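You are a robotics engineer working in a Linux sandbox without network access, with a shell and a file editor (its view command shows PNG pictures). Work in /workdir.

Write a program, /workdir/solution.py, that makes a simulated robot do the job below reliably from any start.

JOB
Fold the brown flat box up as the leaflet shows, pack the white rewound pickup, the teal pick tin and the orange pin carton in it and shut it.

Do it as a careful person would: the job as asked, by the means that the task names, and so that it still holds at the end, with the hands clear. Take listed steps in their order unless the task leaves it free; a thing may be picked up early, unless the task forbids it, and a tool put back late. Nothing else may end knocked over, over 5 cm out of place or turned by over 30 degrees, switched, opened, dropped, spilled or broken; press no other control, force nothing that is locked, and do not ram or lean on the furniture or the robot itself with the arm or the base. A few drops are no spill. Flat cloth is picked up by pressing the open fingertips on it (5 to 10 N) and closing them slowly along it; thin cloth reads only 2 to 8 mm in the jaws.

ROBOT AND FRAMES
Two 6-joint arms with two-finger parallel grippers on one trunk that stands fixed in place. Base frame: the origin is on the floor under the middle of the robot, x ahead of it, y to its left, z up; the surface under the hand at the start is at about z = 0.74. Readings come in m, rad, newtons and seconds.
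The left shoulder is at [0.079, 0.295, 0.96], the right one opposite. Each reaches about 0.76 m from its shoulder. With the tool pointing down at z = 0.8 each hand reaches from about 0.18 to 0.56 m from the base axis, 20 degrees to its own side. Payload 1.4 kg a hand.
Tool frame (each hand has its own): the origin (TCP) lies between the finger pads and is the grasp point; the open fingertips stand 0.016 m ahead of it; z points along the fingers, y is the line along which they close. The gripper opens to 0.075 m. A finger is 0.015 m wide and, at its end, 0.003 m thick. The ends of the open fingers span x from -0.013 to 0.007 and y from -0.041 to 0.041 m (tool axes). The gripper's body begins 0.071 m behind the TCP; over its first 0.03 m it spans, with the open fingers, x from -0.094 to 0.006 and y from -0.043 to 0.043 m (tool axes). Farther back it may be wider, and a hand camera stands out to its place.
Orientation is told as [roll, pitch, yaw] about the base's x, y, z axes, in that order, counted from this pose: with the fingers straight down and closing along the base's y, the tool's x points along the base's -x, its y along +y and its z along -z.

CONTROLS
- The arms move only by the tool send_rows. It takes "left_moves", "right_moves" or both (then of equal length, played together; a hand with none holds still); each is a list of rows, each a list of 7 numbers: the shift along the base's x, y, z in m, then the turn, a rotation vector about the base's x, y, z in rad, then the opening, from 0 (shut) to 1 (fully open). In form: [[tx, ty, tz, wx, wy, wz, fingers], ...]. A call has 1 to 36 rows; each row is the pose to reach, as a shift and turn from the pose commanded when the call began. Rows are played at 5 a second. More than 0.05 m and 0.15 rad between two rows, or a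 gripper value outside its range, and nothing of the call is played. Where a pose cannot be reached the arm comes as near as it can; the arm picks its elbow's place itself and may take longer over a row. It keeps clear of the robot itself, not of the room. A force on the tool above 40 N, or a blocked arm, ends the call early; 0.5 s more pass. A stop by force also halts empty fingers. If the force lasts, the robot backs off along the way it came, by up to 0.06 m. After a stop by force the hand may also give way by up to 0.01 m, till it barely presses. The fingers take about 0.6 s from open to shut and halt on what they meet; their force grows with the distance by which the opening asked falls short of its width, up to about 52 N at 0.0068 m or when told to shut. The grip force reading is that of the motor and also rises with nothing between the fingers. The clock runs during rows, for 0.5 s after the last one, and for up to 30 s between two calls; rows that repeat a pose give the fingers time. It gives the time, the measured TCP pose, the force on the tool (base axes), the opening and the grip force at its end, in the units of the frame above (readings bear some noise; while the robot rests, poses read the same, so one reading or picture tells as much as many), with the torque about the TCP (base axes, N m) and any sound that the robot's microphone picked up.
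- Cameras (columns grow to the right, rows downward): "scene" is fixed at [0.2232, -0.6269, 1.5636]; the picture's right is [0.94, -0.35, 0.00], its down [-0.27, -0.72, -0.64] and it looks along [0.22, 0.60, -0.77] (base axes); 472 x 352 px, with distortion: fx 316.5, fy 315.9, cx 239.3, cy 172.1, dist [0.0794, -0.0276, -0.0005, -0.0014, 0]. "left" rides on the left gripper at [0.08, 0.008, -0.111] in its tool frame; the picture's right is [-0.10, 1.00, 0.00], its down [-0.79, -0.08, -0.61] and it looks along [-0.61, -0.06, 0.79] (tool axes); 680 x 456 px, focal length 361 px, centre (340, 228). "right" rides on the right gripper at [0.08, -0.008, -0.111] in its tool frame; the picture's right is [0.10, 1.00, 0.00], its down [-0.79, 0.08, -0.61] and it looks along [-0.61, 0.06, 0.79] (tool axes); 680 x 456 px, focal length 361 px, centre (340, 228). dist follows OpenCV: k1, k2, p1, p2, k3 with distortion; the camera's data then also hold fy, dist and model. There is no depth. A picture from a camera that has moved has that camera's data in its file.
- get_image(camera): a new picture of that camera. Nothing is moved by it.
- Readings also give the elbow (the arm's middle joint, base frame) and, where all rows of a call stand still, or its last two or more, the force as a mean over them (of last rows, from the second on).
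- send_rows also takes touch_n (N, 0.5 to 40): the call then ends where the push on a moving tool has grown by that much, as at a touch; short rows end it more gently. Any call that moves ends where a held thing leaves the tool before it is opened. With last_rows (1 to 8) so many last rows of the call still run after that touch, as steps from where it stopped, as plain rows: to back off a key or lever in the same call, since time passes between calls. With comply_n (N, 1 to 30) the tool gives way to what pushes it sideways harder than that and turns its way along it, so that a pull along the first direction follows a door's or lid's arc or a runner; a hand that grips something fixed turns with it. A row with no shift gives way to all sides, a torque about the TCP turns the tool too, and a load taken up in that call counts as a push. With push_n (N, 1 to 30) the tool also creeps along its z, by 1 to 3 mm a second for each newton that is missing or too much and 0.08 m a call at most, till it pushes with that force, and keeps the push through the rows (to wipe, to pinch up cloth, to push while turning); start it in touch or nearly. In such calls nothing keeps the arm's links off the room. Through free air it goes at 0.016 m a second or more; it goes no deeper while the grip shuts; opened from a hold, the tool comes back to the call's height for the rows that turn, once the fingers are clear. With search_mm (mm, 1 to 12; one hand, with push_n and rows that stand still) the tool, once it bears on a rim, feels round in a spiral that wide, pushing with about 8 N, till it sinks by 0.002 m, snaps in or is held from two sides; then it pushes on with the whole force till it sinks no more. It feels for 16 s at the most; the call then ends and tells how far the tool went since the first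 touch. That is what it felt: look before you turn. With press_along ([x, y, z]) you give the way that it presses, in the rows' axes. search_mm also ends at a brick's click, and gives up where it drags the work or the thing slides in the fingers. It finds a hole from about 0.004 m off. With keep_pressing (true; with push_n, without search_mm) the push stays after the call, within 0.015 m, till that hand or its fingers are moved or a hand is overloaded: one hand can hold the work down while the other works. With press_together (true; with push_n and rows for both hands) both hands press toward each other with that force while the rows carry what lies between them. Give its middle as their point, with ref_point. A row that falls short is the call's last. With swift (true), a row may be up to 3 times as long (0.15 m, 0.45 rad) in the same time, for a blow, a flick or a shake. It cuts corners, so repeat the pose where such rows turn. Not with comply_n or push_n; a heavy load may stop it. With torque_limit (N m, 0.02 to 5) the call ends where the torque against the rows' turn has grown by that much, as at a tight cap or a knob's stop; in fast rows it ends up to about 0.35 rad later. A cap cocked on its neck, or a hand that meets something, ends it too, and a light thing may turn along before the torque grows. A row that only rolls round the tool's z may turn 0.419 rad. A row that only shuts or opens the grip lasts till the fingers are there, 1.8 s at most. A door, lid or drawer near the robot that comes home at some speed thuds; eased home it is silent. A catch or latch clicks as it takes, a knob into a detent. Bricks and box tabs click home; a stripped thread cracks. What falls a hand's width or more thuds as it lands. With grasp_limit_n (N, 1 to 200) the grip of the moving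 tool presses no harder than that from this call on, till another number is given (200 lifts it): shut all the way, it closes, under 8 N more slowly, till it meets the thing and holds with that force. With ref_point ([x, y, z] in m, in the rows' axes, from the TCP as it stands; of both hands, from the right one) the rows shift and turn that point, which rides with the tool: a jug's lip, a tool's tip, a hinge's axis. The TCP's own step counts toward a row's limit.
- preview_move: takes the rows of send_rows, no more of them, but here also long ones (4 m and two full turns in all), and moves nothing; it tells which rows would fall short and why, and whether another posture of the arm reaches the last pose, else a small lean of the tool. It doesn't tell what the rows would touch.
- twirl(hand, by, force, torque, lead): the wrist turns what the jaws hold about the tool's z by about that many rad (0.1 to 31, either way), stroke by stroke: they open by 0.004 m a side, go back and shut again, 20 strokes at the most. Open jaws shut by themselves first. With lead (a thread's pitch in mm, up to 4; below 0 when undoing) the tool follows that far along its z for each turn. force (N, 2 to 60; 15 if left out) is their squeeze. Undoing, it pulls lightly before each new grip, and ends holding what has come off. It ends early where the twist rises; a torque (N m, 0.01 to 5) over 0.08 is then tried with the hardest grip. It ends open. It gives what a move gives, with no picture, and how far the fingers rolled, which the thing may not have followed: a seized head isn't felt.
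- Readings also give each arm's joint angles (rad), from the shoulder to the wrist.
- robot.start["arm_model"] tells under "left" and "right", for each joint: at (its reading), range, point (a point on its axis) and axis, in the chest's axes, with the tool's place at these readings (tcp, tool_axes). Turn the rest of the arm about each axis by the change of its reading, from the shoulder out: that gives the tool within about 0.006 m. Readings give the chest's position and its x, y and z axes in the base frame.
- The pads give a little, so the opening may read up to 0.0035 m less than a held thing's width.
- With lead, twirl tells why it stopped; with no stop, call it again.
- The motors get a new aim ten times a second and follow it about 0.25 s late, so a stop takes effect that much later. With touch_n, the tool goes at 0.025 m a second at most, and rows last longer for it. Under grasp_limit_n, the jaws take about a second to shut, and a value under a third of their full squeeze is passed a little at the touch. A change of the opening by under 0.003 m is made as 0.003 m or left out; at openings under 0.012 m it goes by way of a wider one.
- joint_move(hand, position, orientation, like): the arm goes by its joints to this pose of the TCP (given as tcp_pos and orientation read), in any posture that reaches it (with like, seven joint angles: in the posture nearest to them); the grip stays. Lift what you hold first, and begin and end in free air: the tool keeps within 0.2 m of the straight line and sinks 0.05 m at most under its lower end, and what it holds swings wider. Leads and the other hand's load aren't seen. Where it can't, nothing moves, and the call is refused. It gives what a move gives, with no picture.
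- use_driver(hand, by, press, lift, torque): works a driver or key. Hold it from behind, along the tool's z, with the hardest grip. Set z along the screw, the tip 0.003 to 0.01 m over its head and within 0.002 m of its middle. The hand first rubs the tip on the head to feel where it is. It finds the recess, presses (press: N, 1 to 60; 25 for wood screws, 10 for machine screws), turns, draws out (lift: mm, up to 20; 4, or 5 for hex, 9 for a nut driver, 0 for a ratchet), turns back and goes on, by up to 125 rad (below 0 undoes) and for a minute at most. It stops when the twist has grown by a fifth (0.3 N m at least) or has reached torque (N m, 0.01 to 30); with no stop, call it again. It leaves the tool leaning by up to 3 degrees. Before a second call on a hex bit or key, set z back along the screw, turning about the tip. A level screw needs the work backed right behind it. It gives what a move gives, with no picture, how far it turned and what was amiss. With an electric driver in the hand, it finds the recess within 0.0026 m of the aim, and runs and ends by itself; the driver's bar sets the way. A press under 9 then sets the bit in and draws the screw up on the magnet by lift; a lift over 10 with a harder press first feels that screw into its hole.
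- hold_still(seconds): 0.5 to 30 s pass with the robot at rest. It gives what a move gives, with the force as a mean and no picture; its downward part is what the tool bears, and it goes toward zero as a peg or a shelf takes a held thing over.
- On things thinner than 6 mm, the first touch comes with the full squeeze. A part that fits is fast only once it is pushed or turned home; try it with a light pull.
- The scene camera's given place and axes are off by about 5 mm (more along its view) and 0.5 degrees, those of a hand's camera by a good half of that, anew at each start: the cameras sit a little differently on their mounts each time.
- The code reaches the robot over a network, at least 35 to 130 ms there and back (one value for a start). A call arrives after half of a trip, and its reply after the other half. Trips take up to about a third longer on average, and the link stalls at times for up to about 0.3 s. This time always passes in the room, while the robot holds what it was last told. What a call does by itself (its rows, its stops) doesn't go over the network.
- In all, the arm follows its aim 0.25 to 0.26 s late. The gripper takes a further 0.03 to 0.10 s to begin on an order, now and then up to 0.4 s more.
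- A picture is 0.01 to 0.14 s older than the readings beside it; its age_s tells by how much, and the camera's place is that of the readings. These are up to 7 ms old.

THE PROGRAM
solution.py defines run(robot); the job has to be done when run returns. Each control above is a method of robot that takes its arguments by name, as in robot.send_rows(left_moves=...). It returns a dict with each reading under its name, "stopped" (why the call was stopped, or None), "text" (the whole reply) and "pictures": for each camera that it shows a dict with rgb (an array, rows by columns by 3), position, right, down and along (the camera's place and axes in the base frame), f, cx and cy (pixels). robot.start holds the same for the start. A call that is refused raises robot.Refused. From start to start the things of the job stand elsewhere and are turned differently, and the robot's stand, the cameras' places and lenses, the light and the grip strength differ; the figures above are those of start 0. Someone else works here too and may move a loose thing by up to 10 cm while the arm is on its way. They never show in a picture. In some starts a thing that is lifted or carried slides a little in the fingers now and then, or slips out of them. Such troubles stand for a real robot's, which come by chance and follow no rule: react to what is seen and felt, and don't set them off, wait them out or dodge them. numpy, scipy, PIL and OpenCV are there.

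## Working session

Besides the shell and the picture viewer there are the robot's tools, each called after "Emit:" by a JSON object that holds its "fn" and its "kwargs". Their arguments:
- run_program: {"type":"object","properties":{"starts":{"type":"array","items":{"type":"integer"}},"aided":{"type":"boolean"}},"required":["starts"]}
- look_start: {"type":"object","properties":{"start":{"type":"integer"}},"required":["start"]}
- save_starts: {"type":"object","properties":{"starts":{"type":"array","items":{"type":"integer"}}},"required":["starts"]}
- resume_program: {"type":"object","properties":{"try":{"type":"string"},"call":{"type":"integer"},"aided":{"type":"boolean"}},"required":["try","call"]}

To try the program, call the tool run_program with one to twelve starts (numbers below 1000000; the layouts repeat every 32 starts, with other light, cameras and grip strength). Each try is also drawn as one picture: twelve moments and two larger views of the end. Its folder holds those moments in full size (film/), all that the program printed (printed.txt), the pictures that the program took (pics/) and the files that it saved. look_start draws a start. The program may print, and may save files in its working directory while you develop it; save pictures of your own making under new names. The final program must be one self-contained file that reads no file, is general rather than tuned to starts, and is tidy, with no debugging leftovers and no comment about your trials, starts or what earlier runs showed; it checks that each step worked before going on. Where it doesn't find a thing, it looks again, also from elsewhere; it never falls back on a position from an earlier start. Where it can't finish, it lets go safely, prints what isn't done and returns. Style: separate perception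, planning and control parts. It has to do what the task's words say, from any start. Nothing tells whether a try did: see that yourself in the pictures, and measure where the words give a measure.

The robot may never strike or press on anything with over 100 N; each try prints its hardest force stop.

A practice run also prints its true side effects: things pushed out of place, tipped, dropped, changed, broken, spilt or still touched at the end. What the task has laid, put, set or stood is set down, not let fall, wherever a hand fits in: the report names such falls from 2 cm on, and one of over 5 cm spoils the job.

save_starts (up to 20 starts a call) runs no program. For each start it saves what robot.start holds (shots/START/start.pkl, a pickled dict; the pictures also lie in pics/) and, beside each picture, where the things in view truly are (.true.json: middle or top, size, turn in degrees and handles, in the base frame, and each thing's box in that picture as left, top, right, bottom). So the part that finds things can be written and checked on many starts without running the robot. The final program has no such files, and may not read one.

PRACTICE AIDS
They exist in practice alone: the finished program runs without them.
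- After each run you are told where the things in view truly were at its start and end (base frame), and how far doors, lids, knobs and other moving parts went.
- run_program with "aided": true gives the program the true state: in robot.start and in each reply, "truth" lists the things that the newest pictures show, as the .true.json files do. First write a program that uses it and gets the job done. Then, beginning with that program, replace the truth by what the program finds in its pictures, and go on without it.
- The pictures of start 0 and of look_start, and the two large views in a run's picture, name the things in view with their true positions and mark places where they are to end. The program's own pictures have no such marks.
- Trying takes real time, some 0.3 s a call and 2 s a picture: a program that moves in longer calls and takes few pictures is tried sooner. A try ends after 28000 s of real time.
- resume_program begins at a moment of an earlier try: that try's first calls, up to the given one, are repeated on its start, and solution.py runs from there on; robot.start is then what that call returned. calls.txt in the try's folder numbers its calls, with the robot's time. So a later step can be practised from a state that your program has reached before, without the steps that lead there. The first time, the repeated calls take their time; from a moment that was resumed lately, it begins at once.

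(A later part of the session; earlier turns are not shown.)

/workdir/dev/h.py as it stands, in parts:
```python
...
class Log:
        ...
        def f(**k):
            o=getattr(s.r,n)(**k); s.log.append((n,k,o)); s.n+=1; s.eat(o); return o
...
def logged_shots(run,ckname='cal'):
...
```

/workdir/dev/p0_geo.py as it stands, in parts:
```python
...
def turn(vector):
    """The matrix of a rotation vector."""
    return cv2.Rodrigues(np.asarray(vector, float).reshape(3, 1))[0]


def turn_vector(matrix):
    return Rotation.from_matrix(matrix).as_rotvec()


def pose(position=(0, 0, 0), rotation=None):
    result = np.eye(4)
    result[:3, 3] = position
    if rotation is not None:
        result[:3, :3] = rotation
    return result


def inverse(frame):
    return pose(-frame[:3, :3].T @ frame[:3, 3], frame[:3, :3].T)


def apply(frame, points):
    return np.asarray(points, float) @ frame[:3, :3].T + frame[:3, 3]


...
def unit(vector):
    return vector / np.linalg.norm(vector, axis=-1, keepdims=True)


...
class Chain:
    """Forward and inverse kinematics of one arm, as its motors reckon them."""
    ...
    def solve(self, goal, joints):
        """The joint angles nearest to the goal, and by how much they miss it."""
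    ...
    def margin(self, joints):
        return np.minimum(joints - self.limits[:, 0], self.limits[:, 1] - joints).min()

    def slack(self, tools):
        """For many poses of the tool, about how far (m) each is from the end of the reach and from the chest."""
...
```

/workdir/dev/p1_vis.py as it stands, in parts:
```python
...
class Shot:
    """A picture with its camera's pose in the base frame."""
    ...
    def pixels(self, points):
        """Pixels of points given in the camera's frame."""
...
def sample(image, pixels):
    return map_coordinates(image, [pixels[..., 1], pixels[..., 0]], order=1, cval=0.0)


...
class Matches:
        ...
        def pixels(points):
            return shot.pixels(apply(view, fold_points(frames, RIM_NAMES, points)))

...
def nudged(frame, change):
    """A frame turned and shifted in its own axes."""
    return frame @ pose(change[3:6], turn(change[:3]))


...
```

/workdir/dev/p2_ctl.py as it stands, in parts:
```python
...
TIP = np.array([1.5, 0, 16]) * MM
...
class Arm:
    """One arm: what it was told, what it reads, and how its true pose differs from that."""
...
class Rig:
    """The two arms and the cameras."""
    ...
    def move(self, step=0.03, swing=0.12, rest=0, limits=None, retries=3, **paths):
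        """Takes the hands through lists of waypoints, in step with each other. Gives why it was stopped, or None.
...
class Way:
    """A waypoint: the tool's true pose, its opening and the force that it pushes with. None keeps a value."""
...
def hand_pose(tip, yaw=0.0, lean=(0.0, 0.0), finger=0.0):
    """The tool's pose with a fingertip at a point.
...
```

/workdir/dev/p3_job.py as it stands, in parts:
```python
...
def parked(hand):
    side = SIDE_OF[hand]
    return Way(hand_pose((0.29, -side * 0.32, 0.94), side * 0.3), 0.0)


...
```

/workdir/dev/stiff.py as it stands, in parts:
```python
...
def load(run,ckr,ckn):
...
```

```bash
cd /workdir/runs; for k in 16 7; do echo == $k; cut -c1-190 057_start$k/printed.txt | head -105 | sed 's/ t0 / /'; done | cut -c1-170 | grep -v "^CK" | head -100
```

```text
== 16
fits [(187, 0.99), (181, 1.0), (205, 0.97), (204, 0.99), (174, 0.97), (176, 0.97), (186, 0.94), (164, 0.93), (227, 0.99), (160, 0.98)] [1.2 0.8 1.2 1.9 2.5 0.6 0.6 1.  1.
items {'pickup': array([569., 127.]), 'tin': array([ 328., -283.]), 'carton': array([ 493., -264.])} 0.256
  fit 95 0.91 [-0.8 -3.2 -0.8] -0.1 {}
side left [[0.0, 0.0], [0.0, 0.0]]
[28] 57s push:  box[428, -38, 741] -102 |l tip[-133.6, -2.5, -6.0] P[11.9, 0.1, -3.4] w0
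[29] 60s caught: LS=37 box[428, -38, 741] -102 |l tip[-125.3, -1.6, 20.4] P[12.9, 0.3, -3.8] w0
[30] 66s turned: LS=14 box[428, -38, 741] -102 |l tip[-69.1, -0.4, 28.3] P[-0.7, -0.2, 1.6] w0
[31] 68s peak: LS=14 box[428, -38, 741] -102 |l tip[-60.0, -4.1, 0.6] P[-0.3, -0.1, 0.9] w0
[34] 78s folded: LS=14 box[428, -38, 741] -102 |l tip[-121.2, -1.9, 76.3] P[-0.9, 0.1, 1.3] w0
  fit 78 0.83 [0.4 2.3 0.7] 0.0 {'ls': 93}
side right [[0.0, 0.0], [0.0, 0.0]]
[40] 89s push: LS=14 box[428, -38, 741] -102 |r tip[135.9, -0.7, -1.7] P[-12.6, 0.4, -7.3] w0
[41] 92s caught: LS=14 RS=40 box[428, -38, 741] -102 |r tip[125.8, -0.3, 26.7] P[-11.8, -0.1, -3.7] w0
[42] 99s turned: LS=14 RS=126 box[428, -38, 741] -102 |r tip[75.8, 0.2, 29.6] P[-1.7, -0.1, -0.7] w0
[43] 100s peak: LS=14 RS=147 rfe=-27 rbe=-27 box[428, -38, 741] -102 |r tip[66.0, -1.0, 17.2] P[-5.5, 0.1, -15.7] w0
[46] 111s folded: LS=14 RS=92 rfe=-41 rbe=-41 box[428, -38, 741] -102 |r tip[121.0, 0.7, 76.1] P[-0.2, 0.1, -0.4] w0
  fit 85 0.67 [-1.  -0.6 -0.6] 0.0 {'ls': 93, 'rs': 94}
front ear left [[0.0, 0.0], [0.0, 0.0]]
[51] 124s front first: LS=14 RS=92 rbe=-41 box[428, -38, 742] -102 |l tip[-64.7, -74.7, 16.3] P[-0.2, 0.3, -0.0] w0
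[54] 137s front second: LS=14 rbe=-41 box[428, -37, 742] -102 |l tip[-75.4, -20.0, 14.9] P[-0.1, -0.5, 0.6] w0
[58] 157s back: LS=14 RS=92 rfe=-41 rbe=-41 box[428, -37, 741] -102 |l tip[-68.9, 23.7, 11.1] P[-0.4, 0.0, 1.5] w0
[62] 169s ears: LS=14 RS=92 rfe=-41 rbe=-41 box[428, -36, 741] -102 |l tip[-111.5, 0.2, 78.1] P[-0.8, -0.3, 1.3] w0
  fit 98 0.76 [-0.6  0.9 -0.1] -0.1 {'ls': 92, 'rs': 81, 'lfe': 84, 'lbe': 74}
front ear right [[0.0, 0.0], [0.0, -16.0]]
[67] 181s front first: LS=14 RS=92 rfe=58 box[428, -36, 742] -102 |r tip[68.1, -78.5, 14.4] P[-1.6, 1.1, -1.4] w0
[70] 195s front second: RS=87 rfe=149 rbe=-41 box[428, -36, 742] -102 |r tip[75.1, -21.7, 14.8] P[0.3, 0.3, -1.1] w0
[74] 215s back: LS=14 RS=89 rfe=86 rbe=148 box[430, -37, 741] -102 |r tip[71.7, 26.7, 13.1] P[0.2, -0.7, 0.5] w0
[78] 227s ears: LS=14 RS=92 rfe=86 rbe=85 box[430, -37, 741] -102 |r tip[112.2, -0.5, 78.8] P[0.4, 0.1, 0.7] w0
  fit 141 0.97 [ 0.7  1.5 -0. ] -0.4 {'ls': 92, 'rs': 93, 'lfe': 84, 'lbe': 74, 'rfe': 84, 'rbe': 86}
catch left [[0.0, 0.0], [0.0, 0.0]]
[84] 238s push: LS=14 RS=92 rfe=86 rbe=85 box[430, -37, 741] -102 |l tip[-88.2, -137.8, -2.9] P[9.5, 0.2, -8.2] w0
[85] 242s caught: LS=14 RS=90 rfe=89 rbe=85 FW=83 top=7 IW=6 box[429, -37, 741] -101 |l tip[-87.9, -55.1, 82.3] P[10.1, 1.7, 0.8] w0
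[88] 250s lifted: LS=14 RS=90 rfe=87 rbe=85 FW=45 top=1 IW=1 box[429, -36, 741] -101 |l tip[-109.1, -65.0, 82.0] P[-0.1, 0.1, 1.3] w0
[90] 258s rolled: LS=14 RS=90 rfe=92 rbe=85 FW=91 top=92 IW=11 box[429, -36, 741] -101 |l tip[-36.7, -40.8, 34.2] P[-1.0, -1.4, 0.3] w46
[92] 263s r130: LS=14 RS=90 rfe=90 rbe=85 FW=90 top=99 IW=27 box[428, -36, 741] -101 |l tip[-35.8, -43.7, 21.7] P[0.0, -0.0, -3.6] w37
   resumed 3
[95] 267s latch 200: LS=14 RS=90 rfe=90 lbe=1 rbe=85 FW=88 top=81 IW=85 BW=2 box[433, -37, 743] -101 t2 |l tip[-34.7, -48.7, 23.6] P[-0.4, -1.2, 1.4] w14
[96] 270s latch 22: LS=14 RS=90 rfe=90 lbe=1 rbe=85 FW=89 top=80 IW=87 BW=1 box[433, -37, 741] -101 |l tip[-40.0, -56.0, 9.8] P[-0.9, -1.4, -12.0] w14
[97] 271s latch 15: LS=14 RS=90 rfe=90 lbe=1 rbe=85 FW=89 top=80 IW=87 BW=1 box[433, -37, 741] -101 |l tip[-40.1, -56.0, 9.8] P[-0.8, -1.2, -12.3] w14
[98] 273s latch 10: LS=14 RS=90 rfe=90 lbe=1 rbe=85 FW=88 top=80 IW=86 box[432, -37, 741] -101 |l tip[-39.1, -53.4, 5.6] P[-2.6, -3.3, -5.6] w17
[99] 275s latch 200: LS=14 RS=90 lfe=1 rfe=90 lbe=1 rbe=84 FW=90 top=68 IW=112 box[430, -36, 748] -102 |l tip[-36.7, -54.3, 20.7] P[-0.3, -0.7, 3.4] w8
[100] 278s latch 22: LS=14 RS=90 lfe=1 rfe=90 lbe=1 rbe=84 FW=90 top=80 IW=101 box[426, -32, 741] -102 |l tip[-41.9, -64.2, 8.0] P[-0.7, -0.6, -10.8] w9 ['heard: click, c
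[101] 281s front: LS=14 RS=90 lfe=1 rfe=90 lbe=1 rbe=84 FW=89 top=80 IW=99 box[428, -34, 741] -102 |l tip[-37.8, -53.1, 81.6] P[-0.5, -0.8, 3.6] w34 ['heard: click, click
  fit 67 1.0 [-3.5 -6.5 -1.8] 0.8 {'lbe': 74, 'rbe': 86}
wing left [[0.0, -7.0], [0.0, 0.0]]
[107] 294s push: LS=14 RS=90 rfe=90 lbe=1 rbe=84 IW=99 rw=1 box[428, -34, 742] -102 |l tip[-124.6, 154.1, -7.3] P[13.0, 3.3, -8.5] w0
[108] 298s caught: LS=14 RS=90 rfe=90 lbe=1 rbe=84 IW=99 lw=20 rw=1 box[428, -34, 742] -102 |l tip[-115.0, 156.6, 9.0] P[12.4, -2.9, 1.0] w0
[109] 304s turned: LS=14 RS=90 rfe=90 lbe=1 rbe=84 IW=99 lw=6 rw=1 box[428, -33, 742] -102 |l tip[-65.2, 154.0, 18.4] P[-1.1, -1.2, 1.1] w0
[110] 306s peak: LS=14 RS=90 rfe=90 lbe=1 rbe=84 IW=99 lw=6 rw=1 box[428, -33, 742] -102 |l tip[-60.7, 143.1, -5.8] P[0.9, 2.6, -10.5] w0
[113] 317s folded: LS=14 RS=90 rfe=90 lbe=1 rbe=84 top=80 lw=6 rw=1 box[429, -31, 742] -102 |l tip[-118.1, 162.3, 73.4] P[-1.2, -1.0, 1.5] w0
  fit 73 1.0 [-2.5  4.5 -0.7] -0.4 {'lbe': 74, 'rbe': 86, 'lw': 96}
wing right [[0.0, 0.0], [0.0, -8.0]]
[119] 329s push: LS=14 RS=90 lbe=1 rbe=84 top=80 IW=99 lw=6 box[430, -31, 742] -102 |r tip[122.5, 156.1, -1.0] P[-12.5, 2.9, -9.4] w0
[120] 332s caught: LS=14 RS=90 lbe=1 rbe=84 top=80 IW=99 lw=6 rw=54 box[430, -31, 742] -102 |r tip[108.6, 156.8, 26.7] P[-12.7, 2.6, -9.1] w0
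[121] 339s turned: LS=14 RS=90 lbe=1 rbe=84 top=80 IW=99 lw=6 rw=48 box[430, -31, 742] -102 |r tip[64.8, 158.2, 23.3] P[-0.4, 0.7, -1.7] w0
[122] 341s peak: LS=14 RS=90 rfe=90 lbe=1 rbe=84 IW=99 lw=6 rw=48 box[430, -31, 742] -102 |r tip[64.2, 147.3, -0.7] P[-0.5, 1.0, -8.1] w0
[125] 352s folded: LS=14 RS=90 lbe=1 rbe=84 top=80 IW=99 lw=6 rw=48 box[431, -32, 742] -102 |r tip[117.3, 163.2, 75.9] P[-0.3, 0.6, -0.6] w0
  fit 60 0.71 [ 1.8  3.4 -0. ] 0.2 {'lbe': 74, 'rbe': 86, 'lw': 96, 'rw': 94}
back right [[0.0, 0.0], [0.0, 0.0]]
[133] 371s wing held: LS=14 rfe=90 rbe=84 FW=90 top=79 IW=101 rw=47 box[433, -33, 742] -102 |r tip[88.9, 162.9, 17.1] P[-0.0, -1.1, 2.5] w0
[134] 375s up: LS=14 RS=90 rfe=90 lbe=1 rbe=84 FW=90 top=79 IW=101 rw=47 box[433, -33, 742] -102 |r tip[89.0, 12.6, 97.7] P[0.1, 1.5, -0.8] w0
[137] 384s let go: LS=14 RS=90 rfe=90 lbe=1 rbe=84 FW=90 top=79 IW=101 rw=47 box[433, -33, 742] -102 |r tip[78.6, 52.7, 145.6] P[0.1, -1.5, 1.3] w30
  fit 11 0.16 [  5.7 -46.1   0.2] -2.6 {'lbe': 74, 'rbe': 86, 'lw': 96, 'rw': 95, 'b': 41, 'l': -4}
[140] 394s pinched: LS=14 rfe=90 lbe=1 rbe=84 FW=90 top=79 IW=101 rw=47 box[433, -33, 742] -101 |r tip[41.8, 171.3, 101.6] P[-0.2, 0.1, -0.6] w0
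[141] 397s peak: LS=14 RS=90 rfe=90 rbe=84 FW=90 top=80 IW=101 rw=47 box[433, -33, 742] -101 |r tip[42.2, 177.2, 77.7] P[-1.4, 3.5, -1.3] w0
[143] 404s flap: LS=14 RS=90 rfe=90 lbe=1 rbe=84 FW=90 top=80 IW=101 rw=47 box[433, -33, 742] -101 |r tip[79.1, 157.5, 144.2] P[0.3, -0.6, 1.1] w20
carton right True [-1.5 -1.5]
[151] 423s picked: RS=90 rfe=90 rbe=84 rw=47 box[434, -33, 742] -101 |r tip[206.3, 162.0, 4.1] P[-0.1, -0.1, 0.5] w33
[152] 427s over None: LS=14 RS=90 rfe=90 lbe=1 rbe=84 FW=89 top=79 IW=100 box[434, -33, 742] -101 |r tip[-11.1, 4.8, 62.5] P[0.4, -0.2, 1.5] w33
[154] 430s put: LS=14 RS=90 lfe=1 rfe=90 lbe=1 rbe=84 FW=89 top=89 IW=90 box[419, -30, 741] -103 |r tip[-11.5, 4.7, 11.6] P[-1.0, -0.4, -6.5] w33
  fit 65 0.61 [-28.1  32.2   2. ] 1.3 {'lbe': 74, 'rbe': 86, 'lw': 96, 'rw': 95, 'b': 37, 'l': -4, 'f': 68}
[]
[156] 433s packed: LS=14 RS=90 lfe=1 rfe=90 lbe=1 rbe=84 FW=89 top=89 IW=90 box[419, -30, 741] -103 |r tip[15.3, -27.2, 95.0] P[-0.1, 0.3, 0.1] w43
tin right True [-1.  -0.5]
[163] 451s picked: RS=90 rfe=90 rbe=84 rw=47 box[419, -30, 741] -103 |r tip[287.7, -34.9, 4.2] P[0.3, -0.0, 0.8] w46
[164] 454s over None: LS=14 RS=90 lfe=1 rfe=90 lbe=1 rbe=84 FW=89 top=89 IW=90 box[419, -30, 741] -103 |r tip[44.7, 1.7, 62.8] P[-0.0, 0.2, -0.3] w46
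[166] 456s put: LS=14 RS=90 rfe=90 lbe=1 rbe=84 FW=89 top=89 IW=90 rw=47 box[414, -26, 741] -104 |r tip[48.0, 1.5, 7.0] P[0.3, -0.2, 0.1] w46
  fit 45 0.75 [14.1  0.4  7.5] -1.2 {'lbe': 75, 'rbe': 86, 'lw': 96, 'rw': 95, 'b': 43, 'l': -3, 'f': 68}
[(array([33. ,  4.4,  3. ]), np.float64(0.7))]
[168] 460s packed: LS=14 RS=90 rfe=90 lbe=1 rbe=84 FW=89 top=89 IW=90 rw=47 box[414, -26, 741] -104 |r tip[32.5, 4.5, 96.1] P[-0.1, 0.1, 0.5] w56
pickup left True [-6.6  0.9]
[175] 477s picked: LS=14 lfe=1 lbe=1 top=89 IW=90 lw=6 box[414, -26, 741] -104 |l tip[-179.6, 108.9, 3.0] P[0.2, 0.2, 0.2] w18
[176] 481s over None: LS=14 RS=90 lfe=1 rfe=90 lbe=1 rbe=84 FW=89 top=89 IW=90 lw=6 box[414, -26, 741] -104 |l tip[-56.9, 4.3, 60.0] P[-0.4, -0.5, 2.2] w18
[178] 483s put: LS=14 RS=90 lfe=1 rfe=90 lbe=1 rbe=84 FW=89 top=89 IW=90 lw=6 box[414, -26, 741] -104 |l tip[-57.1, 2.5, 6.8] P[0.4, 1.4, -3.6] w18
  fit 27 0.34 [ 2.2 -6.7 -0.3] -0.3 {'lbe': 75, 'rbe': 85, 'lw': 96, 'rw': 100, 'b': 29, 'l': -7, 'f': 68}
[(array([-59.3,  12.6,   3. ]), np.float64(0.9))]
[180] 486s packed: LS=14 RS=90 lfe=1 rfe=90 lbe=1 rbe=84 FW=89 top=89 IW=90 lw=6 box[414, -26, 741] -104 |l tip[-57.8, 13.1, 93.4] P[-0.3, -0.5, 2.3] w28
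  fit 30 0.25 [-2.3 -0.7 -0.7] 0.5 {'lbe': 75, 'rbe': 85, 'lw': 96, 'rw': 100, 'b': 29, 'l': -5, 'f': 73}
shut left [[0.0, 0.0], [0.0, 0.0]]
[186] 510s over: LS=14 RS=90 lfe=1 rfe=90 lbe=1 rbe=84 FW=89 top=89 IW=90 box[415, -25, 741] -104 |l tip[-14.2, -36.3, 81.5] P[0.1, -0.2, 0.1] w74 |r tip[97.7, -62.1, 38.
[187] 513s bent -2.3 1.5: LS=14 RS=90 lfe=1 rfe=90 lbe=1 rbe=84 FW=89 top=89 IW=90 box[415, -25, 741] -104 |l tip[-12.8, -15.6, 69.4] P[-0.4, -0.5, 1.1] w39
[188] 514s bent -1.3 1.0: LS=14 RS=90 lfe=1 rfe=90 lbe=1 rbe=84 FW=89 top=89 IW=90 box[415, -25, 741] -104 |l tip[-13.3, -16.6, 69.3] P[0.1, -0.3, 0.4] w39
[189] 514s bent 0.9 0.8: LS=14 RS=90 lfe=1 rfe=90 lbe=1 rbe=84 FW=89 top=89 IW=90 box[415, -24, 741] -104 |l tip[-14.4, -20.1, 63.3] P[-0.4, -1.0, 1.9] w39
[190] 515s bent 1.2 1.0: LS=14 RS=90 lfe=1 rfe=90 lbe=1 rbe=84 FW=89 top=89 IW=90 box[416, -24, 741] -104 |l tip[-13.7, -21.7, 57.4] P[-0.0, -1.0, 2.0] w39
[191] 516s bent -3.8 1.2: LS=14 RS=90 lfe=1 rfe=90 lbe=1 rbe=84 FW=89 top=89 IW=90 box[416, -24, 741] -104 |l tip[-14.9, -17.7, 58.0] P[1.1, 0.5, -2.3] w38
== 7
fits [(178, 0.99), (171, 0.96), (192, 0.93), (188, 0.92), (161, 0.88), (170, 0.96), (183, 0.97), (161, 0.94), (214, 0.92), (147, 0.91)] [0.5 0.9 0.9 1.  2.9 0.6 0.9 0.7 2
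items {'pickup': array([473., 320.]), 'tin': array([ 623., -118.]), 'carton': array([356., -68.])} 0.308
  fit 93 0.89 [ 0.6 -1.  -0.1] -0.2 {}
```

```bash
cd /workdir; cat dev/lg.py; python - <<'E'
import pickle,numpy as np
log=pickle.load(open('runs/057_start2/log.pkl','rb'))
for i in range(88,100):
    n,k,o=log[i]
    if n=='send_rows':
        print(i,n,{a:(len(b) if isinstance(b,list) else b) for a,b in k.items()},o['text'].splitlines()[0][:300], o['left_tcp_pos'],o['left_joint angles'],o['left_force'])
print(log[93][2]['text'][:1500])
E
```

```text
import sys; from h import *
run,ckr,ckn,hand,a,b=sys.argv[1:7]
d=pickle.load(open(f'/workdir/runs/{ckr}/ck_{ckn}.pkl','rb')); B=d['extra']['B']; A=d['arms'][hand]
for i,(n,k,o) in enumerate(pickle.load(open(f'/workdir/runs/{run}/log.pkl','rb'))[int(a):int(b)]):
    if 'time' in o:
        A.update(o); z=(inverse(B)@A.tool)[:3,2]; print(i+int(a),n,o['time'],apply(inverse(B)@A.tool,TIP)*1000,z*57.3,A.force@B[:3,:3],o['stopped'],len(k.get(hand+'_moves',[])))
88 send_rows {'left_moves': 7} time: 241.7 [0.2465, 0.1119, 0.8533] [0.621, 0.15, 0.0, 2.197, 0.745, 1.511, 0.911] [-0.2, 0.1, 2.0]
90 send_rows {'left_moves': 9, 'right_moves': 9} time: 245.2 [0.2463, 0.1062, 0.7717] [0.637, 0.384, 0.0, 2.307, 0.401, 1.511, 0.927] [-1.1, 0.4, 2.8]
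91 send_rows {'left_moves': 6, 'right_moves': 6} time: 247.1 [0.2473, 0.1096, 0.7541] [0.634, 0.442, 0.0, 2.32, 0.337, 1.525, 0.923] [-0.9, -0.1, 0.3]
92 send_rows {'left_moves': 5, 'right_moves': 5} time: 248.1 [0.2472, 0.1096, 0.7541] [0.634, 0.442, 0.0, 2.32, 0.337, 1.525, 0.923] [-0.3, 0.4, 1.7]
93 send_rows {'left_moves': 18} time: 252.4 [0.3287, 0.1363, 0.8475] [0.354, 0.272, 0.0, 2.096, 0.607, 1.361, 0.644] [-4.3, 0.4, 0.3]
95 send_rows {'left_moves': 4, 'right_moves': 4} time: 257.9 [0.3021, 0.1857, 0.8327] [0.279, 0.264, 0.0, 2.159, 0.691, 1.445, 0.543] [1.7, -0.7, -0.6]
96 send_rows {'right_moves': 7} time: 259.9 [0.3019, 0.1858, 0.8326] [0.279, 0.264, 0.0, 2.161, 0.691, 1.445, 0.545] [2.3, -0.4, -0.3]
97 send_rows {'left_moves': 17, 'right_moves': 17} time: 264.0 [0.2356, 0.089, 0.7896] [0.92, 0.136, 0.0, 2.557, 0.054, 1.508, -0.522] [-0.9, -0.3, 2.3]
98 send_rows {'left_moves': 18} time: 268.3 [0.3284, 0.1061, 0.7872] [0.641, 0.33, 0.0, 2.29, 0.183, 1.415, -0.789] [-0.5, -0.7, 2.7]
99 send_rows {'right_moves': 11} time: 271.4 [0.3285, 0.1062, 0.7867] [0.641, 0.332, 0.0, 2.29, 0.182, 1.415, -0.789] [-0.3, -0.5, 0.9]
time: 252.4
left_tcp_pos: [0.3287, 0.1363, 0.8475]
left_orientation: [-0.267, -0.01, 0.272]
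left_force: [-4.3, 0.4, 0.3]
left_wrist_torque: [0.0, 0.0, 0.06]
left_width: 0.0
left_gripper_force: 36.4
left_joint angles: [0.354, 0.272, 0.0, 2.096, 0.607, 1.361, 0.644]
left_elbow: [0.145, 0.268, 1.214]
right_tcp_pos: [0.4013, -0.0109, 0.749]
right_orientation: [0.337, -0.19, 0.639]
right_force: [1.8, -1.6, 28.5]
right_wrist_torque: [0.03, 0.1, 0.05]
right_width: 0.0
right_gripper_force: 36.0
right_joint angles: [0.581, 0.939, 0.0, 1.421, 0.613, 1.223, -0.059]
right_elbow: [0.2549, -0.172, 1.1161]
left joints allow a turn about the tool's z of: [2.793, -1.396]
chest position: [-0.0003, -0.0, 0.9601]
chest axes: [[1.0, 0.0, 0.0003], [0.0, 1.0, 0.0001], [-0.0003, -0.0001, 1.0]]
```

View /workdir/runs/057_start2/film.png

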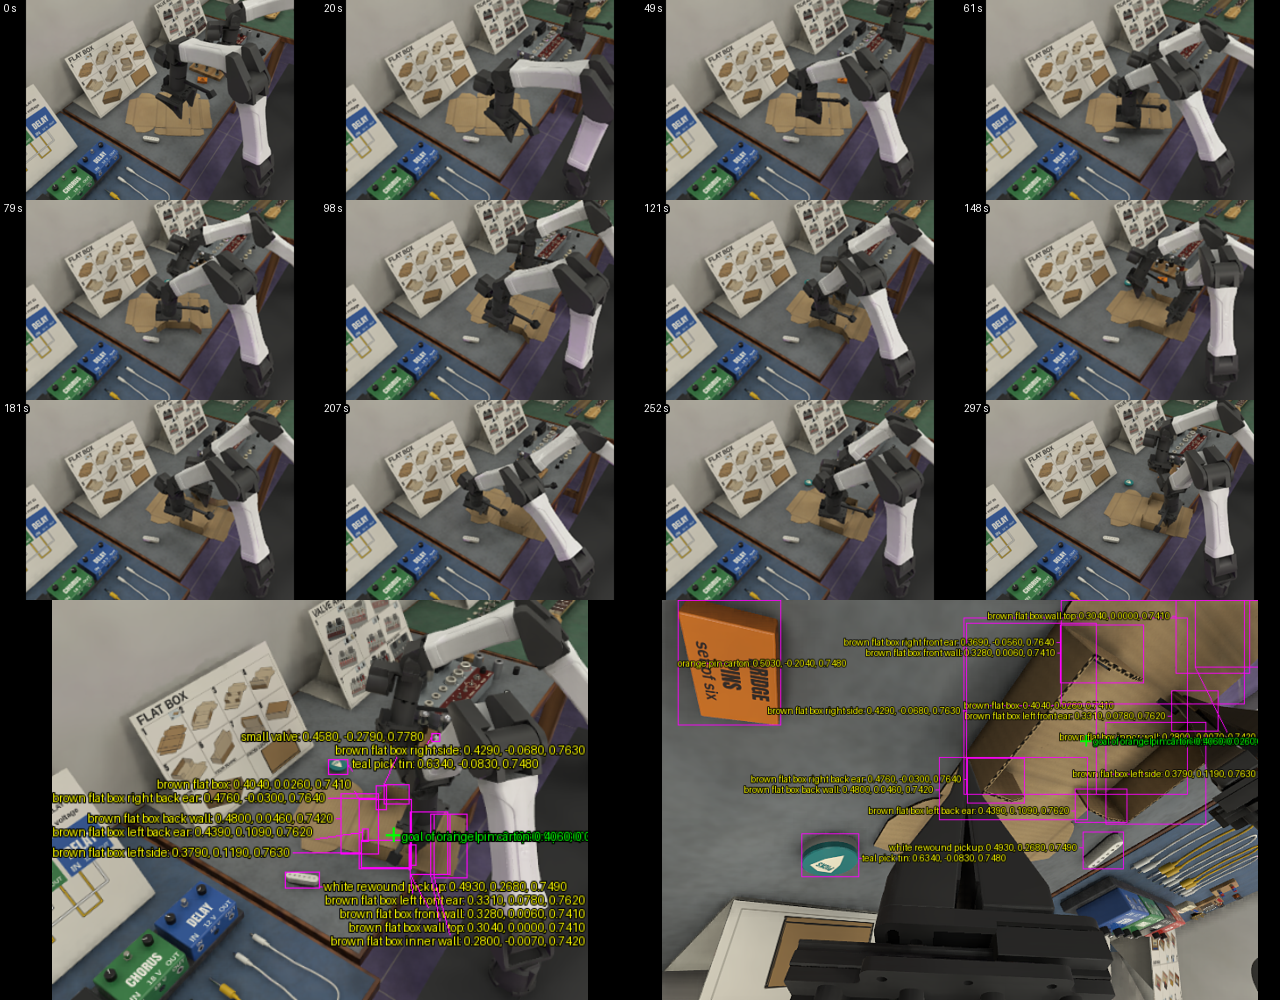

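```bash
cd /workdir/dev; python - <<'E'
from h import *
np.set_printoptions(precision=4)
log=pickle.load(open('../runs/057_start2/log.pkl','rb'))
st=log[0][2]
def P(o,h): return pose(o[h+'_tcp_pos'],Rotation.from_euler('xyz',o[h+'_orientation']).as_matrix()@TOOL_DOWN)
told={h:P(st,h) for h in HANDS}
ch=Chain(st,'left')
for i,(n,k,o) in enumerate(log[1:104],1):
    if n=='send_rows':
        for h in HANDS:
            if h+'_moves' in k:
                r=k[h+'_moves'][-1]; told[h]=pose(told[h][:3,3]+r[:3],turn(r[3:6])@told[h][:3,:3])
        if i>=86 and 'left_moves' in k:
            t=told['left'];p=P(o,'left')
            print(i,t[:3,3],(p[:3,3]-t[:3,3])*1000,turn_vector(p[:3,:3]@t[:3,:3].T)/DEG,'slack',ch.slack(t),ch.slack(p),[l for l in o['text'].splitlines() if not re.match(r'(time|left_|right_|chest|left joints|right joints)',l)], list(set(o)-set(log[88][2])))
print(log[92][2].keys())
print(st['arm_model']['left']['range'])
E
```

```text
86 [0.3795 0.0873 0.8436] [-0.1258  0.6648 -0.306 ] [ 0.43   -0.0892  0.0435] slack 0.12816058889721885 0.12788867556866204 [] []
87 [0.3512 0.2188 0.8835] [0.872  0.8247 0.0324] [-0.2978 -0.1444  0.1837] slack 0.11907503531094094 0.11962870743281752 [] ["right joints allow a turn about the tool's z of"]
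88 [0.2459 0.1118 0.8535] [ 0.5654  0.126  -0.2492] [-0.1287 -0.1659 -0.3704] slack 0.017513607302124617 0.01741199658739173 [] []
90 [0.2475 0.1082 0.7703] [-1.2406 -1.9647  1.4451] [-0.1622 -0.0585 -0.0599] slack 0.015496896218967132 0.014126958882082513 [] ["right joints allow a turn about the tool's z of"]
91 [0.2479 0.1108 0.753 ] [-0.6378 -1.1613  1.1118] [-0.1329 -0.057   0.0733] slack 0.015297436316482033 0.014568995125531697 [] ["right joints allow a turn about the tool's z of"]
92 [0.2658 0.0676 0.7595] [-18.5557  41.9673  -5.3702] [ 8.1377  2.4632 -1.2749] slack 0.02846540401924144 0.014468995125531708 ["left hand out of reach, approached as far as the arm can: row 2 (row 2: the arm would meet the robot's body; short by 0.008 m and 0.017 rad)"] ['left hand out of reach, approached as far as the arm can', "right joints allow a turn about the tool's z of"]
93 [0.3467 0.0953 0.854 ] [-17.9777  40.9809  -6.4538] [ 8.3633  2.004  -1.1486] slack 0.10577738690296742 0.08774575941124155 [] []
95 [0.3195 0.1426 0.8401] [-17.3843  43.0765  -7.3559] [ 7.8298  2.1804 -1.5069] slack 0.08396401378420298 0.07085473362614411 [] ["right joints allow a turn about the tool's z of"]
97 [0.2531 0.0453 0.7943] [-17.5106  43.6922  -4.7088] [ 0.8081 -8.4078  2.0617] slack 0.024705276592916797 -0.006192417551335261 [] ["right joints allow a turn about the tool's z of"]
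98 [0.3463 0.0633 0.7923] [-17.9291  42.7872  -5.1188] [ 1.0157 -8.4034  1.5121] slack 0.11933980265259089 0.08802141618726414 [] []
100 [0.3455 0.0626 0.7771] [-17.3698  41.8192  -5.5516] [ 1.118  -8.4964  1.5029] slack 0.11827309219453744 0.08735450453027818 [] []
101 [0.3448 0.0575 0.7713] [-18.0152  42.4136  -6.2223] [ 1.2065 -8.2888  1.9716] slack 0.11619632812857808 0.0849997528438268 [] []
102 [0.3387 0.056  0.7715] [-18.7027  42.9226  -5.6728] [ 1.062  -8.2571  1.8691] slack 0.10990931509335353 0.07803929008538843 [] ['right_mean force', 'left_mean force']
103 [0.3205 0.0761 0.7481] [-0.6958 23.7137 12.9596] [ -2.7946 -12.5546   1.1305] slack 0.09763860166065133 0.07681251251886087 ['stops so far: 1, the hardest at 41 N', 'stopped in row 7 (left hand): the force on the tool passed its limit at 41 N (the readings are from after the stop); the commanded pose is now the measured one'] ['right_mean force', 'stopped in row 7 (left hand)', 'stops so far', 'left_mean force']
dict_keys(['stopped', 'text', 'time', 'left_tcp_pos', 'left_orientation', 'left_force', 'left_wrist_torque', 'left_width', 'left_gripper_force', 'left_joint angles', 'left_elbow', 'left hand out of reach, approached as far as the arm can', 'right_tcp_pos', 'right_orientation', 'right_force', 'right_wrist_torque', 'right_width', 'right_gripper_force', 'right_joint angles', 'right_elbow', "left joints allow a turn about the tool's z of", "right joints allow a turn about the tool's z of", 'chest position', 'chest axes', 'truth', 'pictures'])
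[[-2.58309, 3.01942], [-1.53589, 2.05949], [0.0, 0.0], [0.03491, 3.05433], [-1.53589, 1.53589], [0.03491, 3.10669], [-2.05949, 2.05949]]
```

```bash
cd /workdir/dev; cat zoom.py mont.py; ls ../runs/057_start16/pics | head -30; python - <<'E'
from h import *
rig,shots,B=logged_shots('057_start16','s0')
st=pickle.load(open('../runs/057_start16/log.pkl','rb'))[0][2]
log=pickle.load(open('../runs/057_start16/log.pkl','rb'))
pics=[st['pictures']['left']['rgb']]+[o['pictures']['left']['rgb'] for n,k,o in log if n=='get_image' and k['camera']=='left'][:1]
out=[]
for p in pics: out.append(cv2.resize(np.asarray(p)[200:456,140:560],None,fx=2,fy=2,interpolation=cv2.INTER_CUBIC))
cv2.imwrite('../tmp/f.png',np.vstack(out)[...,::-1])
E
```

```text
import cv2,sys,numpy as np
# zoom.py out cols files : crop round fingertips
ims=[]
for f in sys.argv[3:]:
    im=cv2.imread(f)[::-1,::-1][225:305,280:400]; im=cv2.resize(im,None,fx=3,fy=3,interpolation=cv2.INTER_CUBIC); cv2.putText(im,f.split('/')[-1][:-4],(3,14),0,0.5,(0,255,255),1); ims.append(im)
c=int(sys.argv[2])
while len(ims)%c: ims.append(ims[0]*0)
cv2.imwrite(sys.argv[1],np.vstack([np.hstack(ims[i:i+c]) for i in range(0,len(ims),c)]))
import cv2,glob,numpy as np,sys
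# usage: mont.py out cols scale files...
out,cols,sc=sys.argv[1],int(sys.argv[2]),float(sys.argv[3])
ims=[]
for f in sys.argv[4:]:
    im=cv2.imread(f)
    if 'left' in f.split('/')[-1] or 'right' in f.split('/')[-1]: im=im[::-1,::-1]
    im=cv2.resize(im,(int(680*sc),int(456*sc)),interpolation=cv2.INTER_AREA if sc<1 else cv2.INTER_CUBIC)
    cv2.putText(im,f.split('/')[-1][:-4],(3,14),0,0.5,(0,255,255),1); ims.append(im)
while len(ims)%cols: ims.append(ims[0]*0)
cv2.imwrite(out,np.vstack([np.hstack(ims[i:i+cols]) for i in range(0,len(ims),cols)]))
000_left.json
000_left.png
000_right.json
000_right.png
000_scene.json
000_scene.png
003_left.json
003_left.png
006_left.json
006_left.png
008_left.json
008_left.png
011_left.json
011_left.png
013_left.json
013_left.png
017_right.json
017_right.png
019_right.json
019_right.png
022_right.json
022_right.png
024_right.json
024_right.png
027_right.json
027_right.png
031_left.json
031_left.png
048_right.json
048_right.png
```

View /workdir/tmp/f.png

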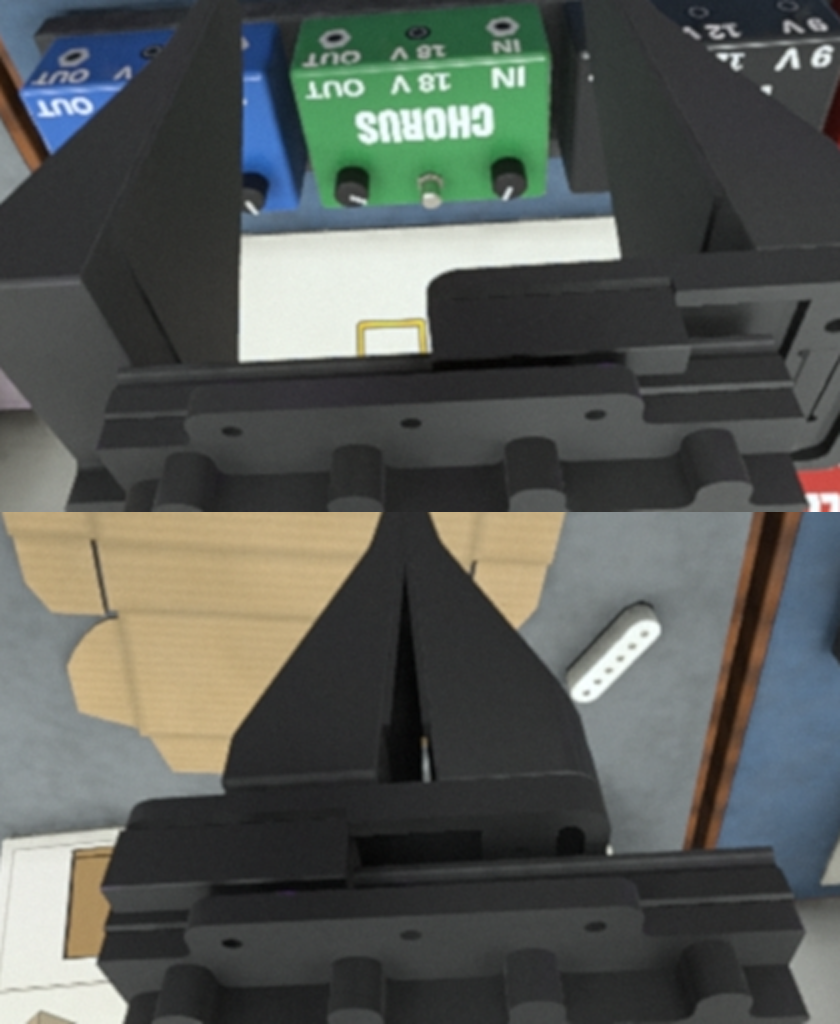

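```bash
cd /workdir/dev; python - <<'E'
from h import *
out=[]
for k in (0,3,5,9,16,23):
    st=pickle.load(open(f'../shots/{k}/start.pkl','rb'))
    row=[]
    for h in HANDS:
        p=np.asarray(st['pictures'][h]['rgb'])
        row.append(cv2.resize(p[150:230,220:480],None,fx=2.5,fy=2.5,interpolation=cv2.INTER_CUBIC))
        print(k,h,st[h+'_width'],{a:st['pictures'][h][a] for a in('f','cx','cy')},[a for a in st['pictures'][h]])if k<4 else 0
    out.append(np.hstack(row))
cv2.imwrite('../tmp/f.png',np.vstack(out)[...,::-1])
E
```

```text
0 left 0.075 {'f': 360.9, 'cx': 340.0, 'cy': 228.0} ['position', 'right', 'down', 'along', 'f', 'cx', 'cy', 'age_s', 'rgb']
0 right 0.075 {'f': 360.9, 'cx': 340.0, 'cy': 228.0} ['position', 'right', 'down', 'along', 'f', 'cx', 'cy', 'age_s', 'rgb']
3 left 0.0751 {'f': 360.9, 'cx': 340.0, 'cy': 228.0} ['position', 'right', 'down', 'along', 'f', 'cx', 'cy', 'age_s', 'rgb']
3 right 0.0751 {'f': 360.9, 'cx': 340.0, 'cy': 228.0} ['position', 'right', 'down', 'along', 'f', 'cx', 'cy', 'age_s', 'rgb']
```

View /workdir/tmp/f.png

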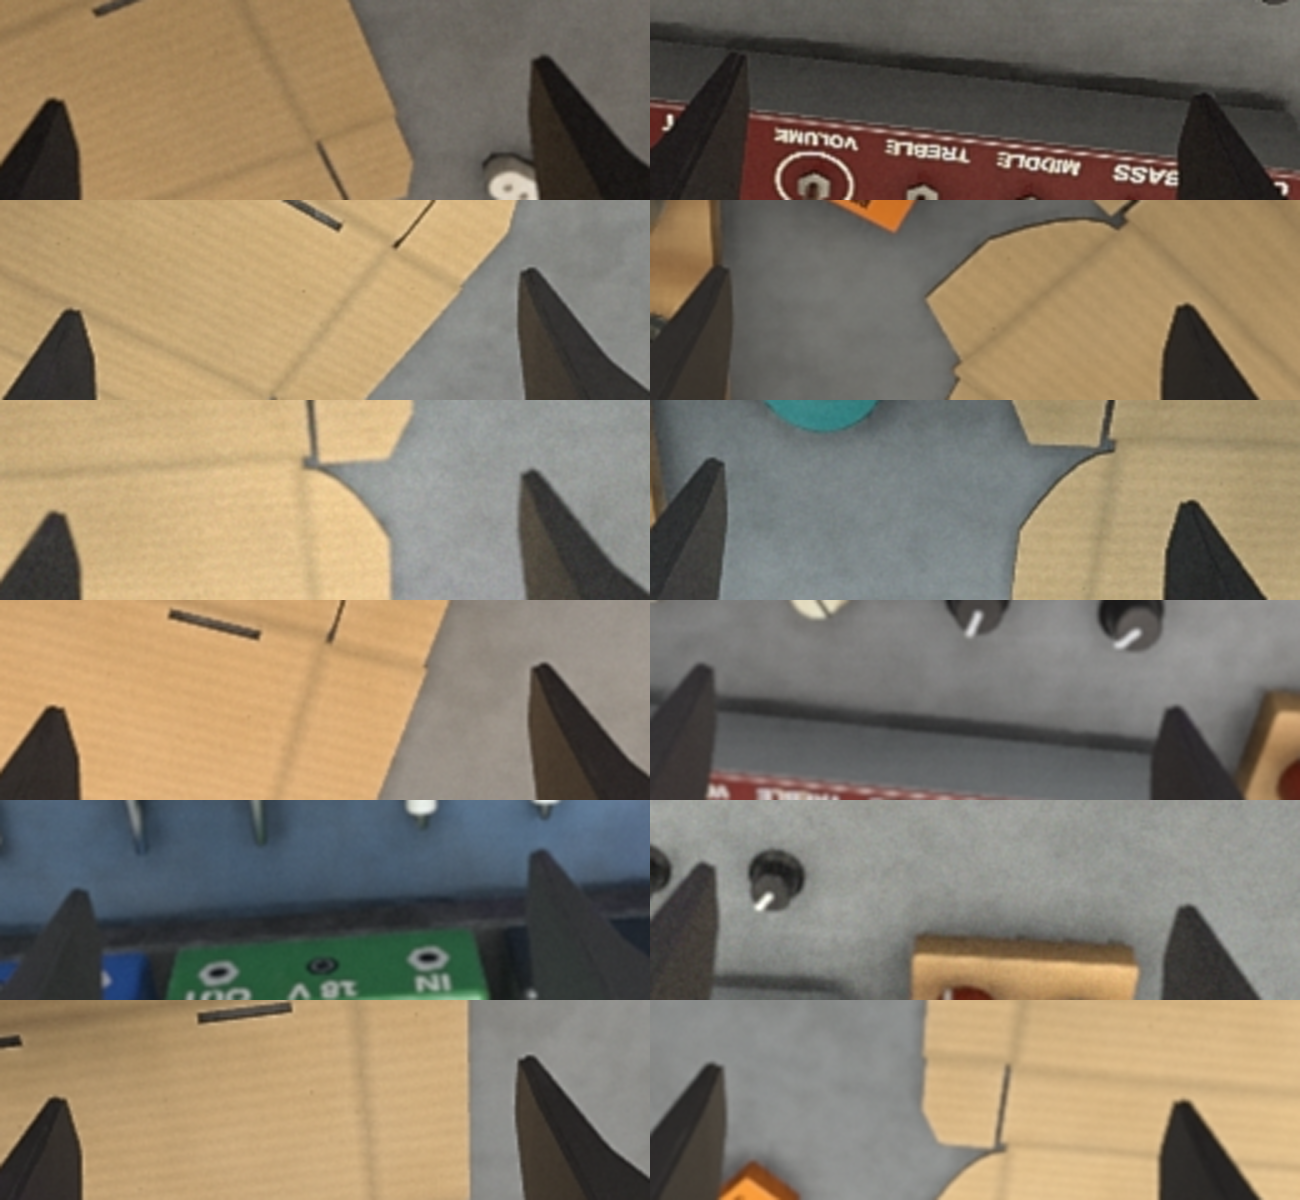

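```bash
cd /workdir/dev; cat > ../tmp/fing.py <<'E'
import sys; sys.path.insert(0,'/workdir/dev')
from h import *
np.set_printoptions(precision=2)
ZS=np.array([-25,-15,-8,0,6,11,14.])
def outline(shape):
    th,sl,zt=shape[:7],shape[7:14],shape[14]
    z=np.arange(-24,14.1,1.0)
    outer=np.c_[0*z+7,np.interp(z,ZS,th),z]; 
    z2=np.arange(-14,11.1,1.0); inner=np.c_[np.interp(z2,ZS,sl),0*z2,z2]
    end=np.array([(7,y,zt) for y in (0.8,1.1,1.4)])
    P=np.r_[outer,inner,end]; N=np.r_[[(0,1,0)]*len(outer),[(0,-1,0)]*len(inner),[(0,0,1)]*3]
    return P*MM,np.array(N,float)
shape0=np.r_[np.interp(ZS,[-60,-30,-10,0,16],[27,14,7,5,2.5]),np.interp(ZS,[-50,-45,-35,-20,0,16],[-98,-75,-52,-36,-17,-4]),16]
def both(shape,w):
    P,N=outline(shape); P=P+w/2*Y
    return np.r_[P,P*[1,-1,1]],np.r_[N,N*[1,-1,1]]
class Case: pass
cases=[]
for k in range(32):
    st=pickle.load(open(f'/workdir/shots/{k}/start.pkl','rb'))
    for h in HANDS:
        a=Arm(st,h); c=Case(); c.s=Shot(st['pictures'][h]); c.on=inverse(a.read)@c.s.told; c.k=k;c.h=h; c.x=np.zeros(6); c.w=.075; cases.append(c)
prior=np.r_[[.005]*3,.003,.003,.004]
def pix(c,P,x): return c.s.pixels(apply(inverse(nudged(c.on,x*prior)),P))
def match(c,shape,span):
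    P,N=both(shape,c.w); here=pix(c,P,c.x); 
    t=np.gradient(here,axis=0); 
    n=pix(c,P+1e-4*N,c.x)-here
    T=np.where(N[:,2:]>0,Y,np.gradient(P,axis=0)); 
    for i in range(len(P)):
        if N[i,2]==0:
            j=i+1 if i+1<len(P) and (N[i+1]==N[i]).all() and np.linalg.norm(P[i+1]-P[i])<.004 else i-1; T[i]=P[j]-P[i]
    al=unit(pix(c,P+1e-4*unit(T),c.x)-here); nn=np.c_[al[:,1],-al[:,0]]; nn*=np.sign(dot(nn,n))[:,None]
    steps=np.arange(-span-2,span+2.01,.5); L=sample(c.s.light,here[:,None]+nn[:,None]*steps[:,None])
    rise=(L[:,4:]-L[:,:-4])*(L[:,:-4]<85); idx=np.clip(rise.argmax(1),2,rise.shape[1]-3); r=np.arange(len(idx))
    win=idx[:,None]+2+np.arange(-4,5); d=np.maximum(np.diff(np.take_along_axis(L,win,1),axis=1),0)**2+1e-9
    off=steps[idx+2]+(d@(np.arange(-3.5,4)*.5))/d.sum(1)
    c.ok=rise[r,idx]>22; c.t=here+nn*off[:,None]; c.n=nn
def res(c,shape,x,soft=.3):
    e=dot(pix(c,both(shape,c.w)[0],x)-c.t,c.n)[c.ok]/soft
    return np.r_[np.sign(e)*np.sqrt(np.log1p(e**2)),x]
shape=shape0.copy()
for span in (12,8,5,3,2,2,2):
    for c in cases:
        match(c,shape,span); c.x=least_squares(lambda x:res(c,shape,x,span/6),c.x,max_nfev=10).x
    good=[c for c in cases if c.ok.mean()>.8]
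    if span<=5:
        def f(v): return np.concatenate([res(c,v[:15],c.x-np.mean([g.x for g in good],0))[:-6] for c in good]+[(v[:15]-shape0)/3])
        shape=least_squares(f,shape,max_nfev=8).x
        m=np.mean([g.x for g in good],0)
        for c in cases: c.x=c.x-m
    print(span,len(good),np.median([np.median(np.abs(dot(pix(c,both(shape,c.w)[0],c.x)-c.t,c.n)[c.ok])) for c in good]),shape)
X_=np.array([c.x*prior for c in good]); print(X_.std(0)*1000,X_.mean(0)*1000)
for c in cases:
    if c.k in(2,7,16,23): print(c.k,c.h,c.ok.mean().round(2),c.x*prior*1000,'tip err',(apply(c.on@inverse(nudged(c.on,c.x*prior)),TIP)-TIP)*1000)
E
OMP_NUM_THREADS=1 timeout 550 python ../tmp/fing.py
```

```text
12 54 0.3874752897799153 [ 12.25   8.75   6.6    5.     4.06   3.28   2.81 -41.33 -31.25 -24.6  -17.   -12.12  -8.06  -5.62  16.  ]
8 58 0.39368005105859816 [ 12.25   8.75   6.6    5.     4.06   3.28   2.81 -41.33 -31.25 -24.6  -17.   -12.12  -8.06  -5.62  16.  ]
5 58 0.40391819501895765 [ 11.26   7.01   5.04   3.97   3.6    2.06   1.59 -41.33 -27.27 -22.82 -18.08 -13.14  -8.63  -5.62  11.96]
3 56 0.15272513298597212 [ 11.14   6.87   5.4    4.04   2.92   2.05   0.88 -41.33 -27.83 -23.41 -18.3  -13.16  -8.65  -5.62  12.14]
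2 56 0.137208708643139 [ 11.14   6.86   5.41   4.03   2.94   2.09   0.1  -41.33 -27.81 -23.44 -18.3  -13.17  -8.65  -5.62  12.15]
2 56 0.13828981955751124 [ 11.14   6.86   5.41   4.03   2.95   2.08  -0.03 -41.33 -27.81 -23.44 -18.3  -13.17  -8.65  -5.62  12.15]
2 56 0.14033801752838915 [ 11.14   6.86   5.41   4.03   2.95   2.08  -0.05 -41.33 -27.81 -23.44 -18.3  -13.17  -8.65  -5.62  12.15]
[2.95 4.77 3.73 1.72 1.6  2.98] [ 0.  0. -0.  0. -0.  0.]
2 left 0.92 [0.66 8.89 1.55 2.11 0.11 3.2 ] tip err [ 2.3  -3.24 -2.53]
2 right 0.97 [  1.84 -10.93   2.21  -0.66  -0.15  -2.04] tip err [-1.36  2.41  1.36]
7 left 0.99 [-1.76  0.59 -0.77  0.57  1.09 -1.99] tip err [-0.06 -0.65  2.39]
7 right 0.95 [ 0.84 -2.78 -1.43  1.7   0.25  3.62] tip err [ 2.17 -1.5  -2.76]
16 left 0.41 [-0.01 -0.83 -1.61 -1.8   2.83 -5.33] tip err [-1.22  1.87  5.93]
16 right 0.93 [ 4.85 -7.8  -4.87  2.06 -0.15  0.15] tip err [-0.72 -0.76 -0.59]
23 left 0.99 [ 3.28  3.15  3.55  0.01  1.42 -1.92] tip err [-0.43 -0.6   2.12]
23 right 0.96 [ 1.88 -3.24  5.25  0.72 -0.41 -3.83] tip err [-2.94 -0.03  2.62]
```

```bash
cd /workdir; cat > solution.py <<'E'
import sys; sys.path.insert(0,'/workdir/dev')
from h import *
from p3_job import parked
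def run(robot):
    rig=Rig(robot); rig.move(**{h:[parked(h)] for h in HANDS},step=.045)
    rig.move(right=[Way(hand_pose((.3,-.5,.95),.3))],step=.045)
    rng=np.random.default_rng(int(abs(robot.start['left_tcp_pos'][0])*1e4)); a=rig.arms['left']; out=[]
    for i in range(330):
        P=[]
        while len(P)<1:
            lean=rng.normal(0,.28,2); t=hand_pose((rng.uniform(.17,.33),rng.uniform(-.15,.3),rng.uniform(.74,.86)),rng.uniform(-.4,2.3) if rng.random()<.5 else rng.uniform(-1.8,1.8),lean)
            j,m=a.chain.solve(t,a.joints)
            if m<1e-3 and a.chain.margin(j)>.03 and -.045<a.chain.slack(t)<.03: P.append((t,j))
        rows=[[*map(float,t[:3,3]-a.told[:3,3]),*map(float,turn_vector(t[:3,:3]@a.told[:3,:3].T)),0.] for t,j in P]
        try: r=robot.preview_move(left_moves=rows); out.append((P,r['text']))
        except robot.Refused as e: print(e)
        if i<6: print(out[-1][1])
    pickle.dump(out,open('prev.pkl','wb'))
E
```

```text
(no output)
```

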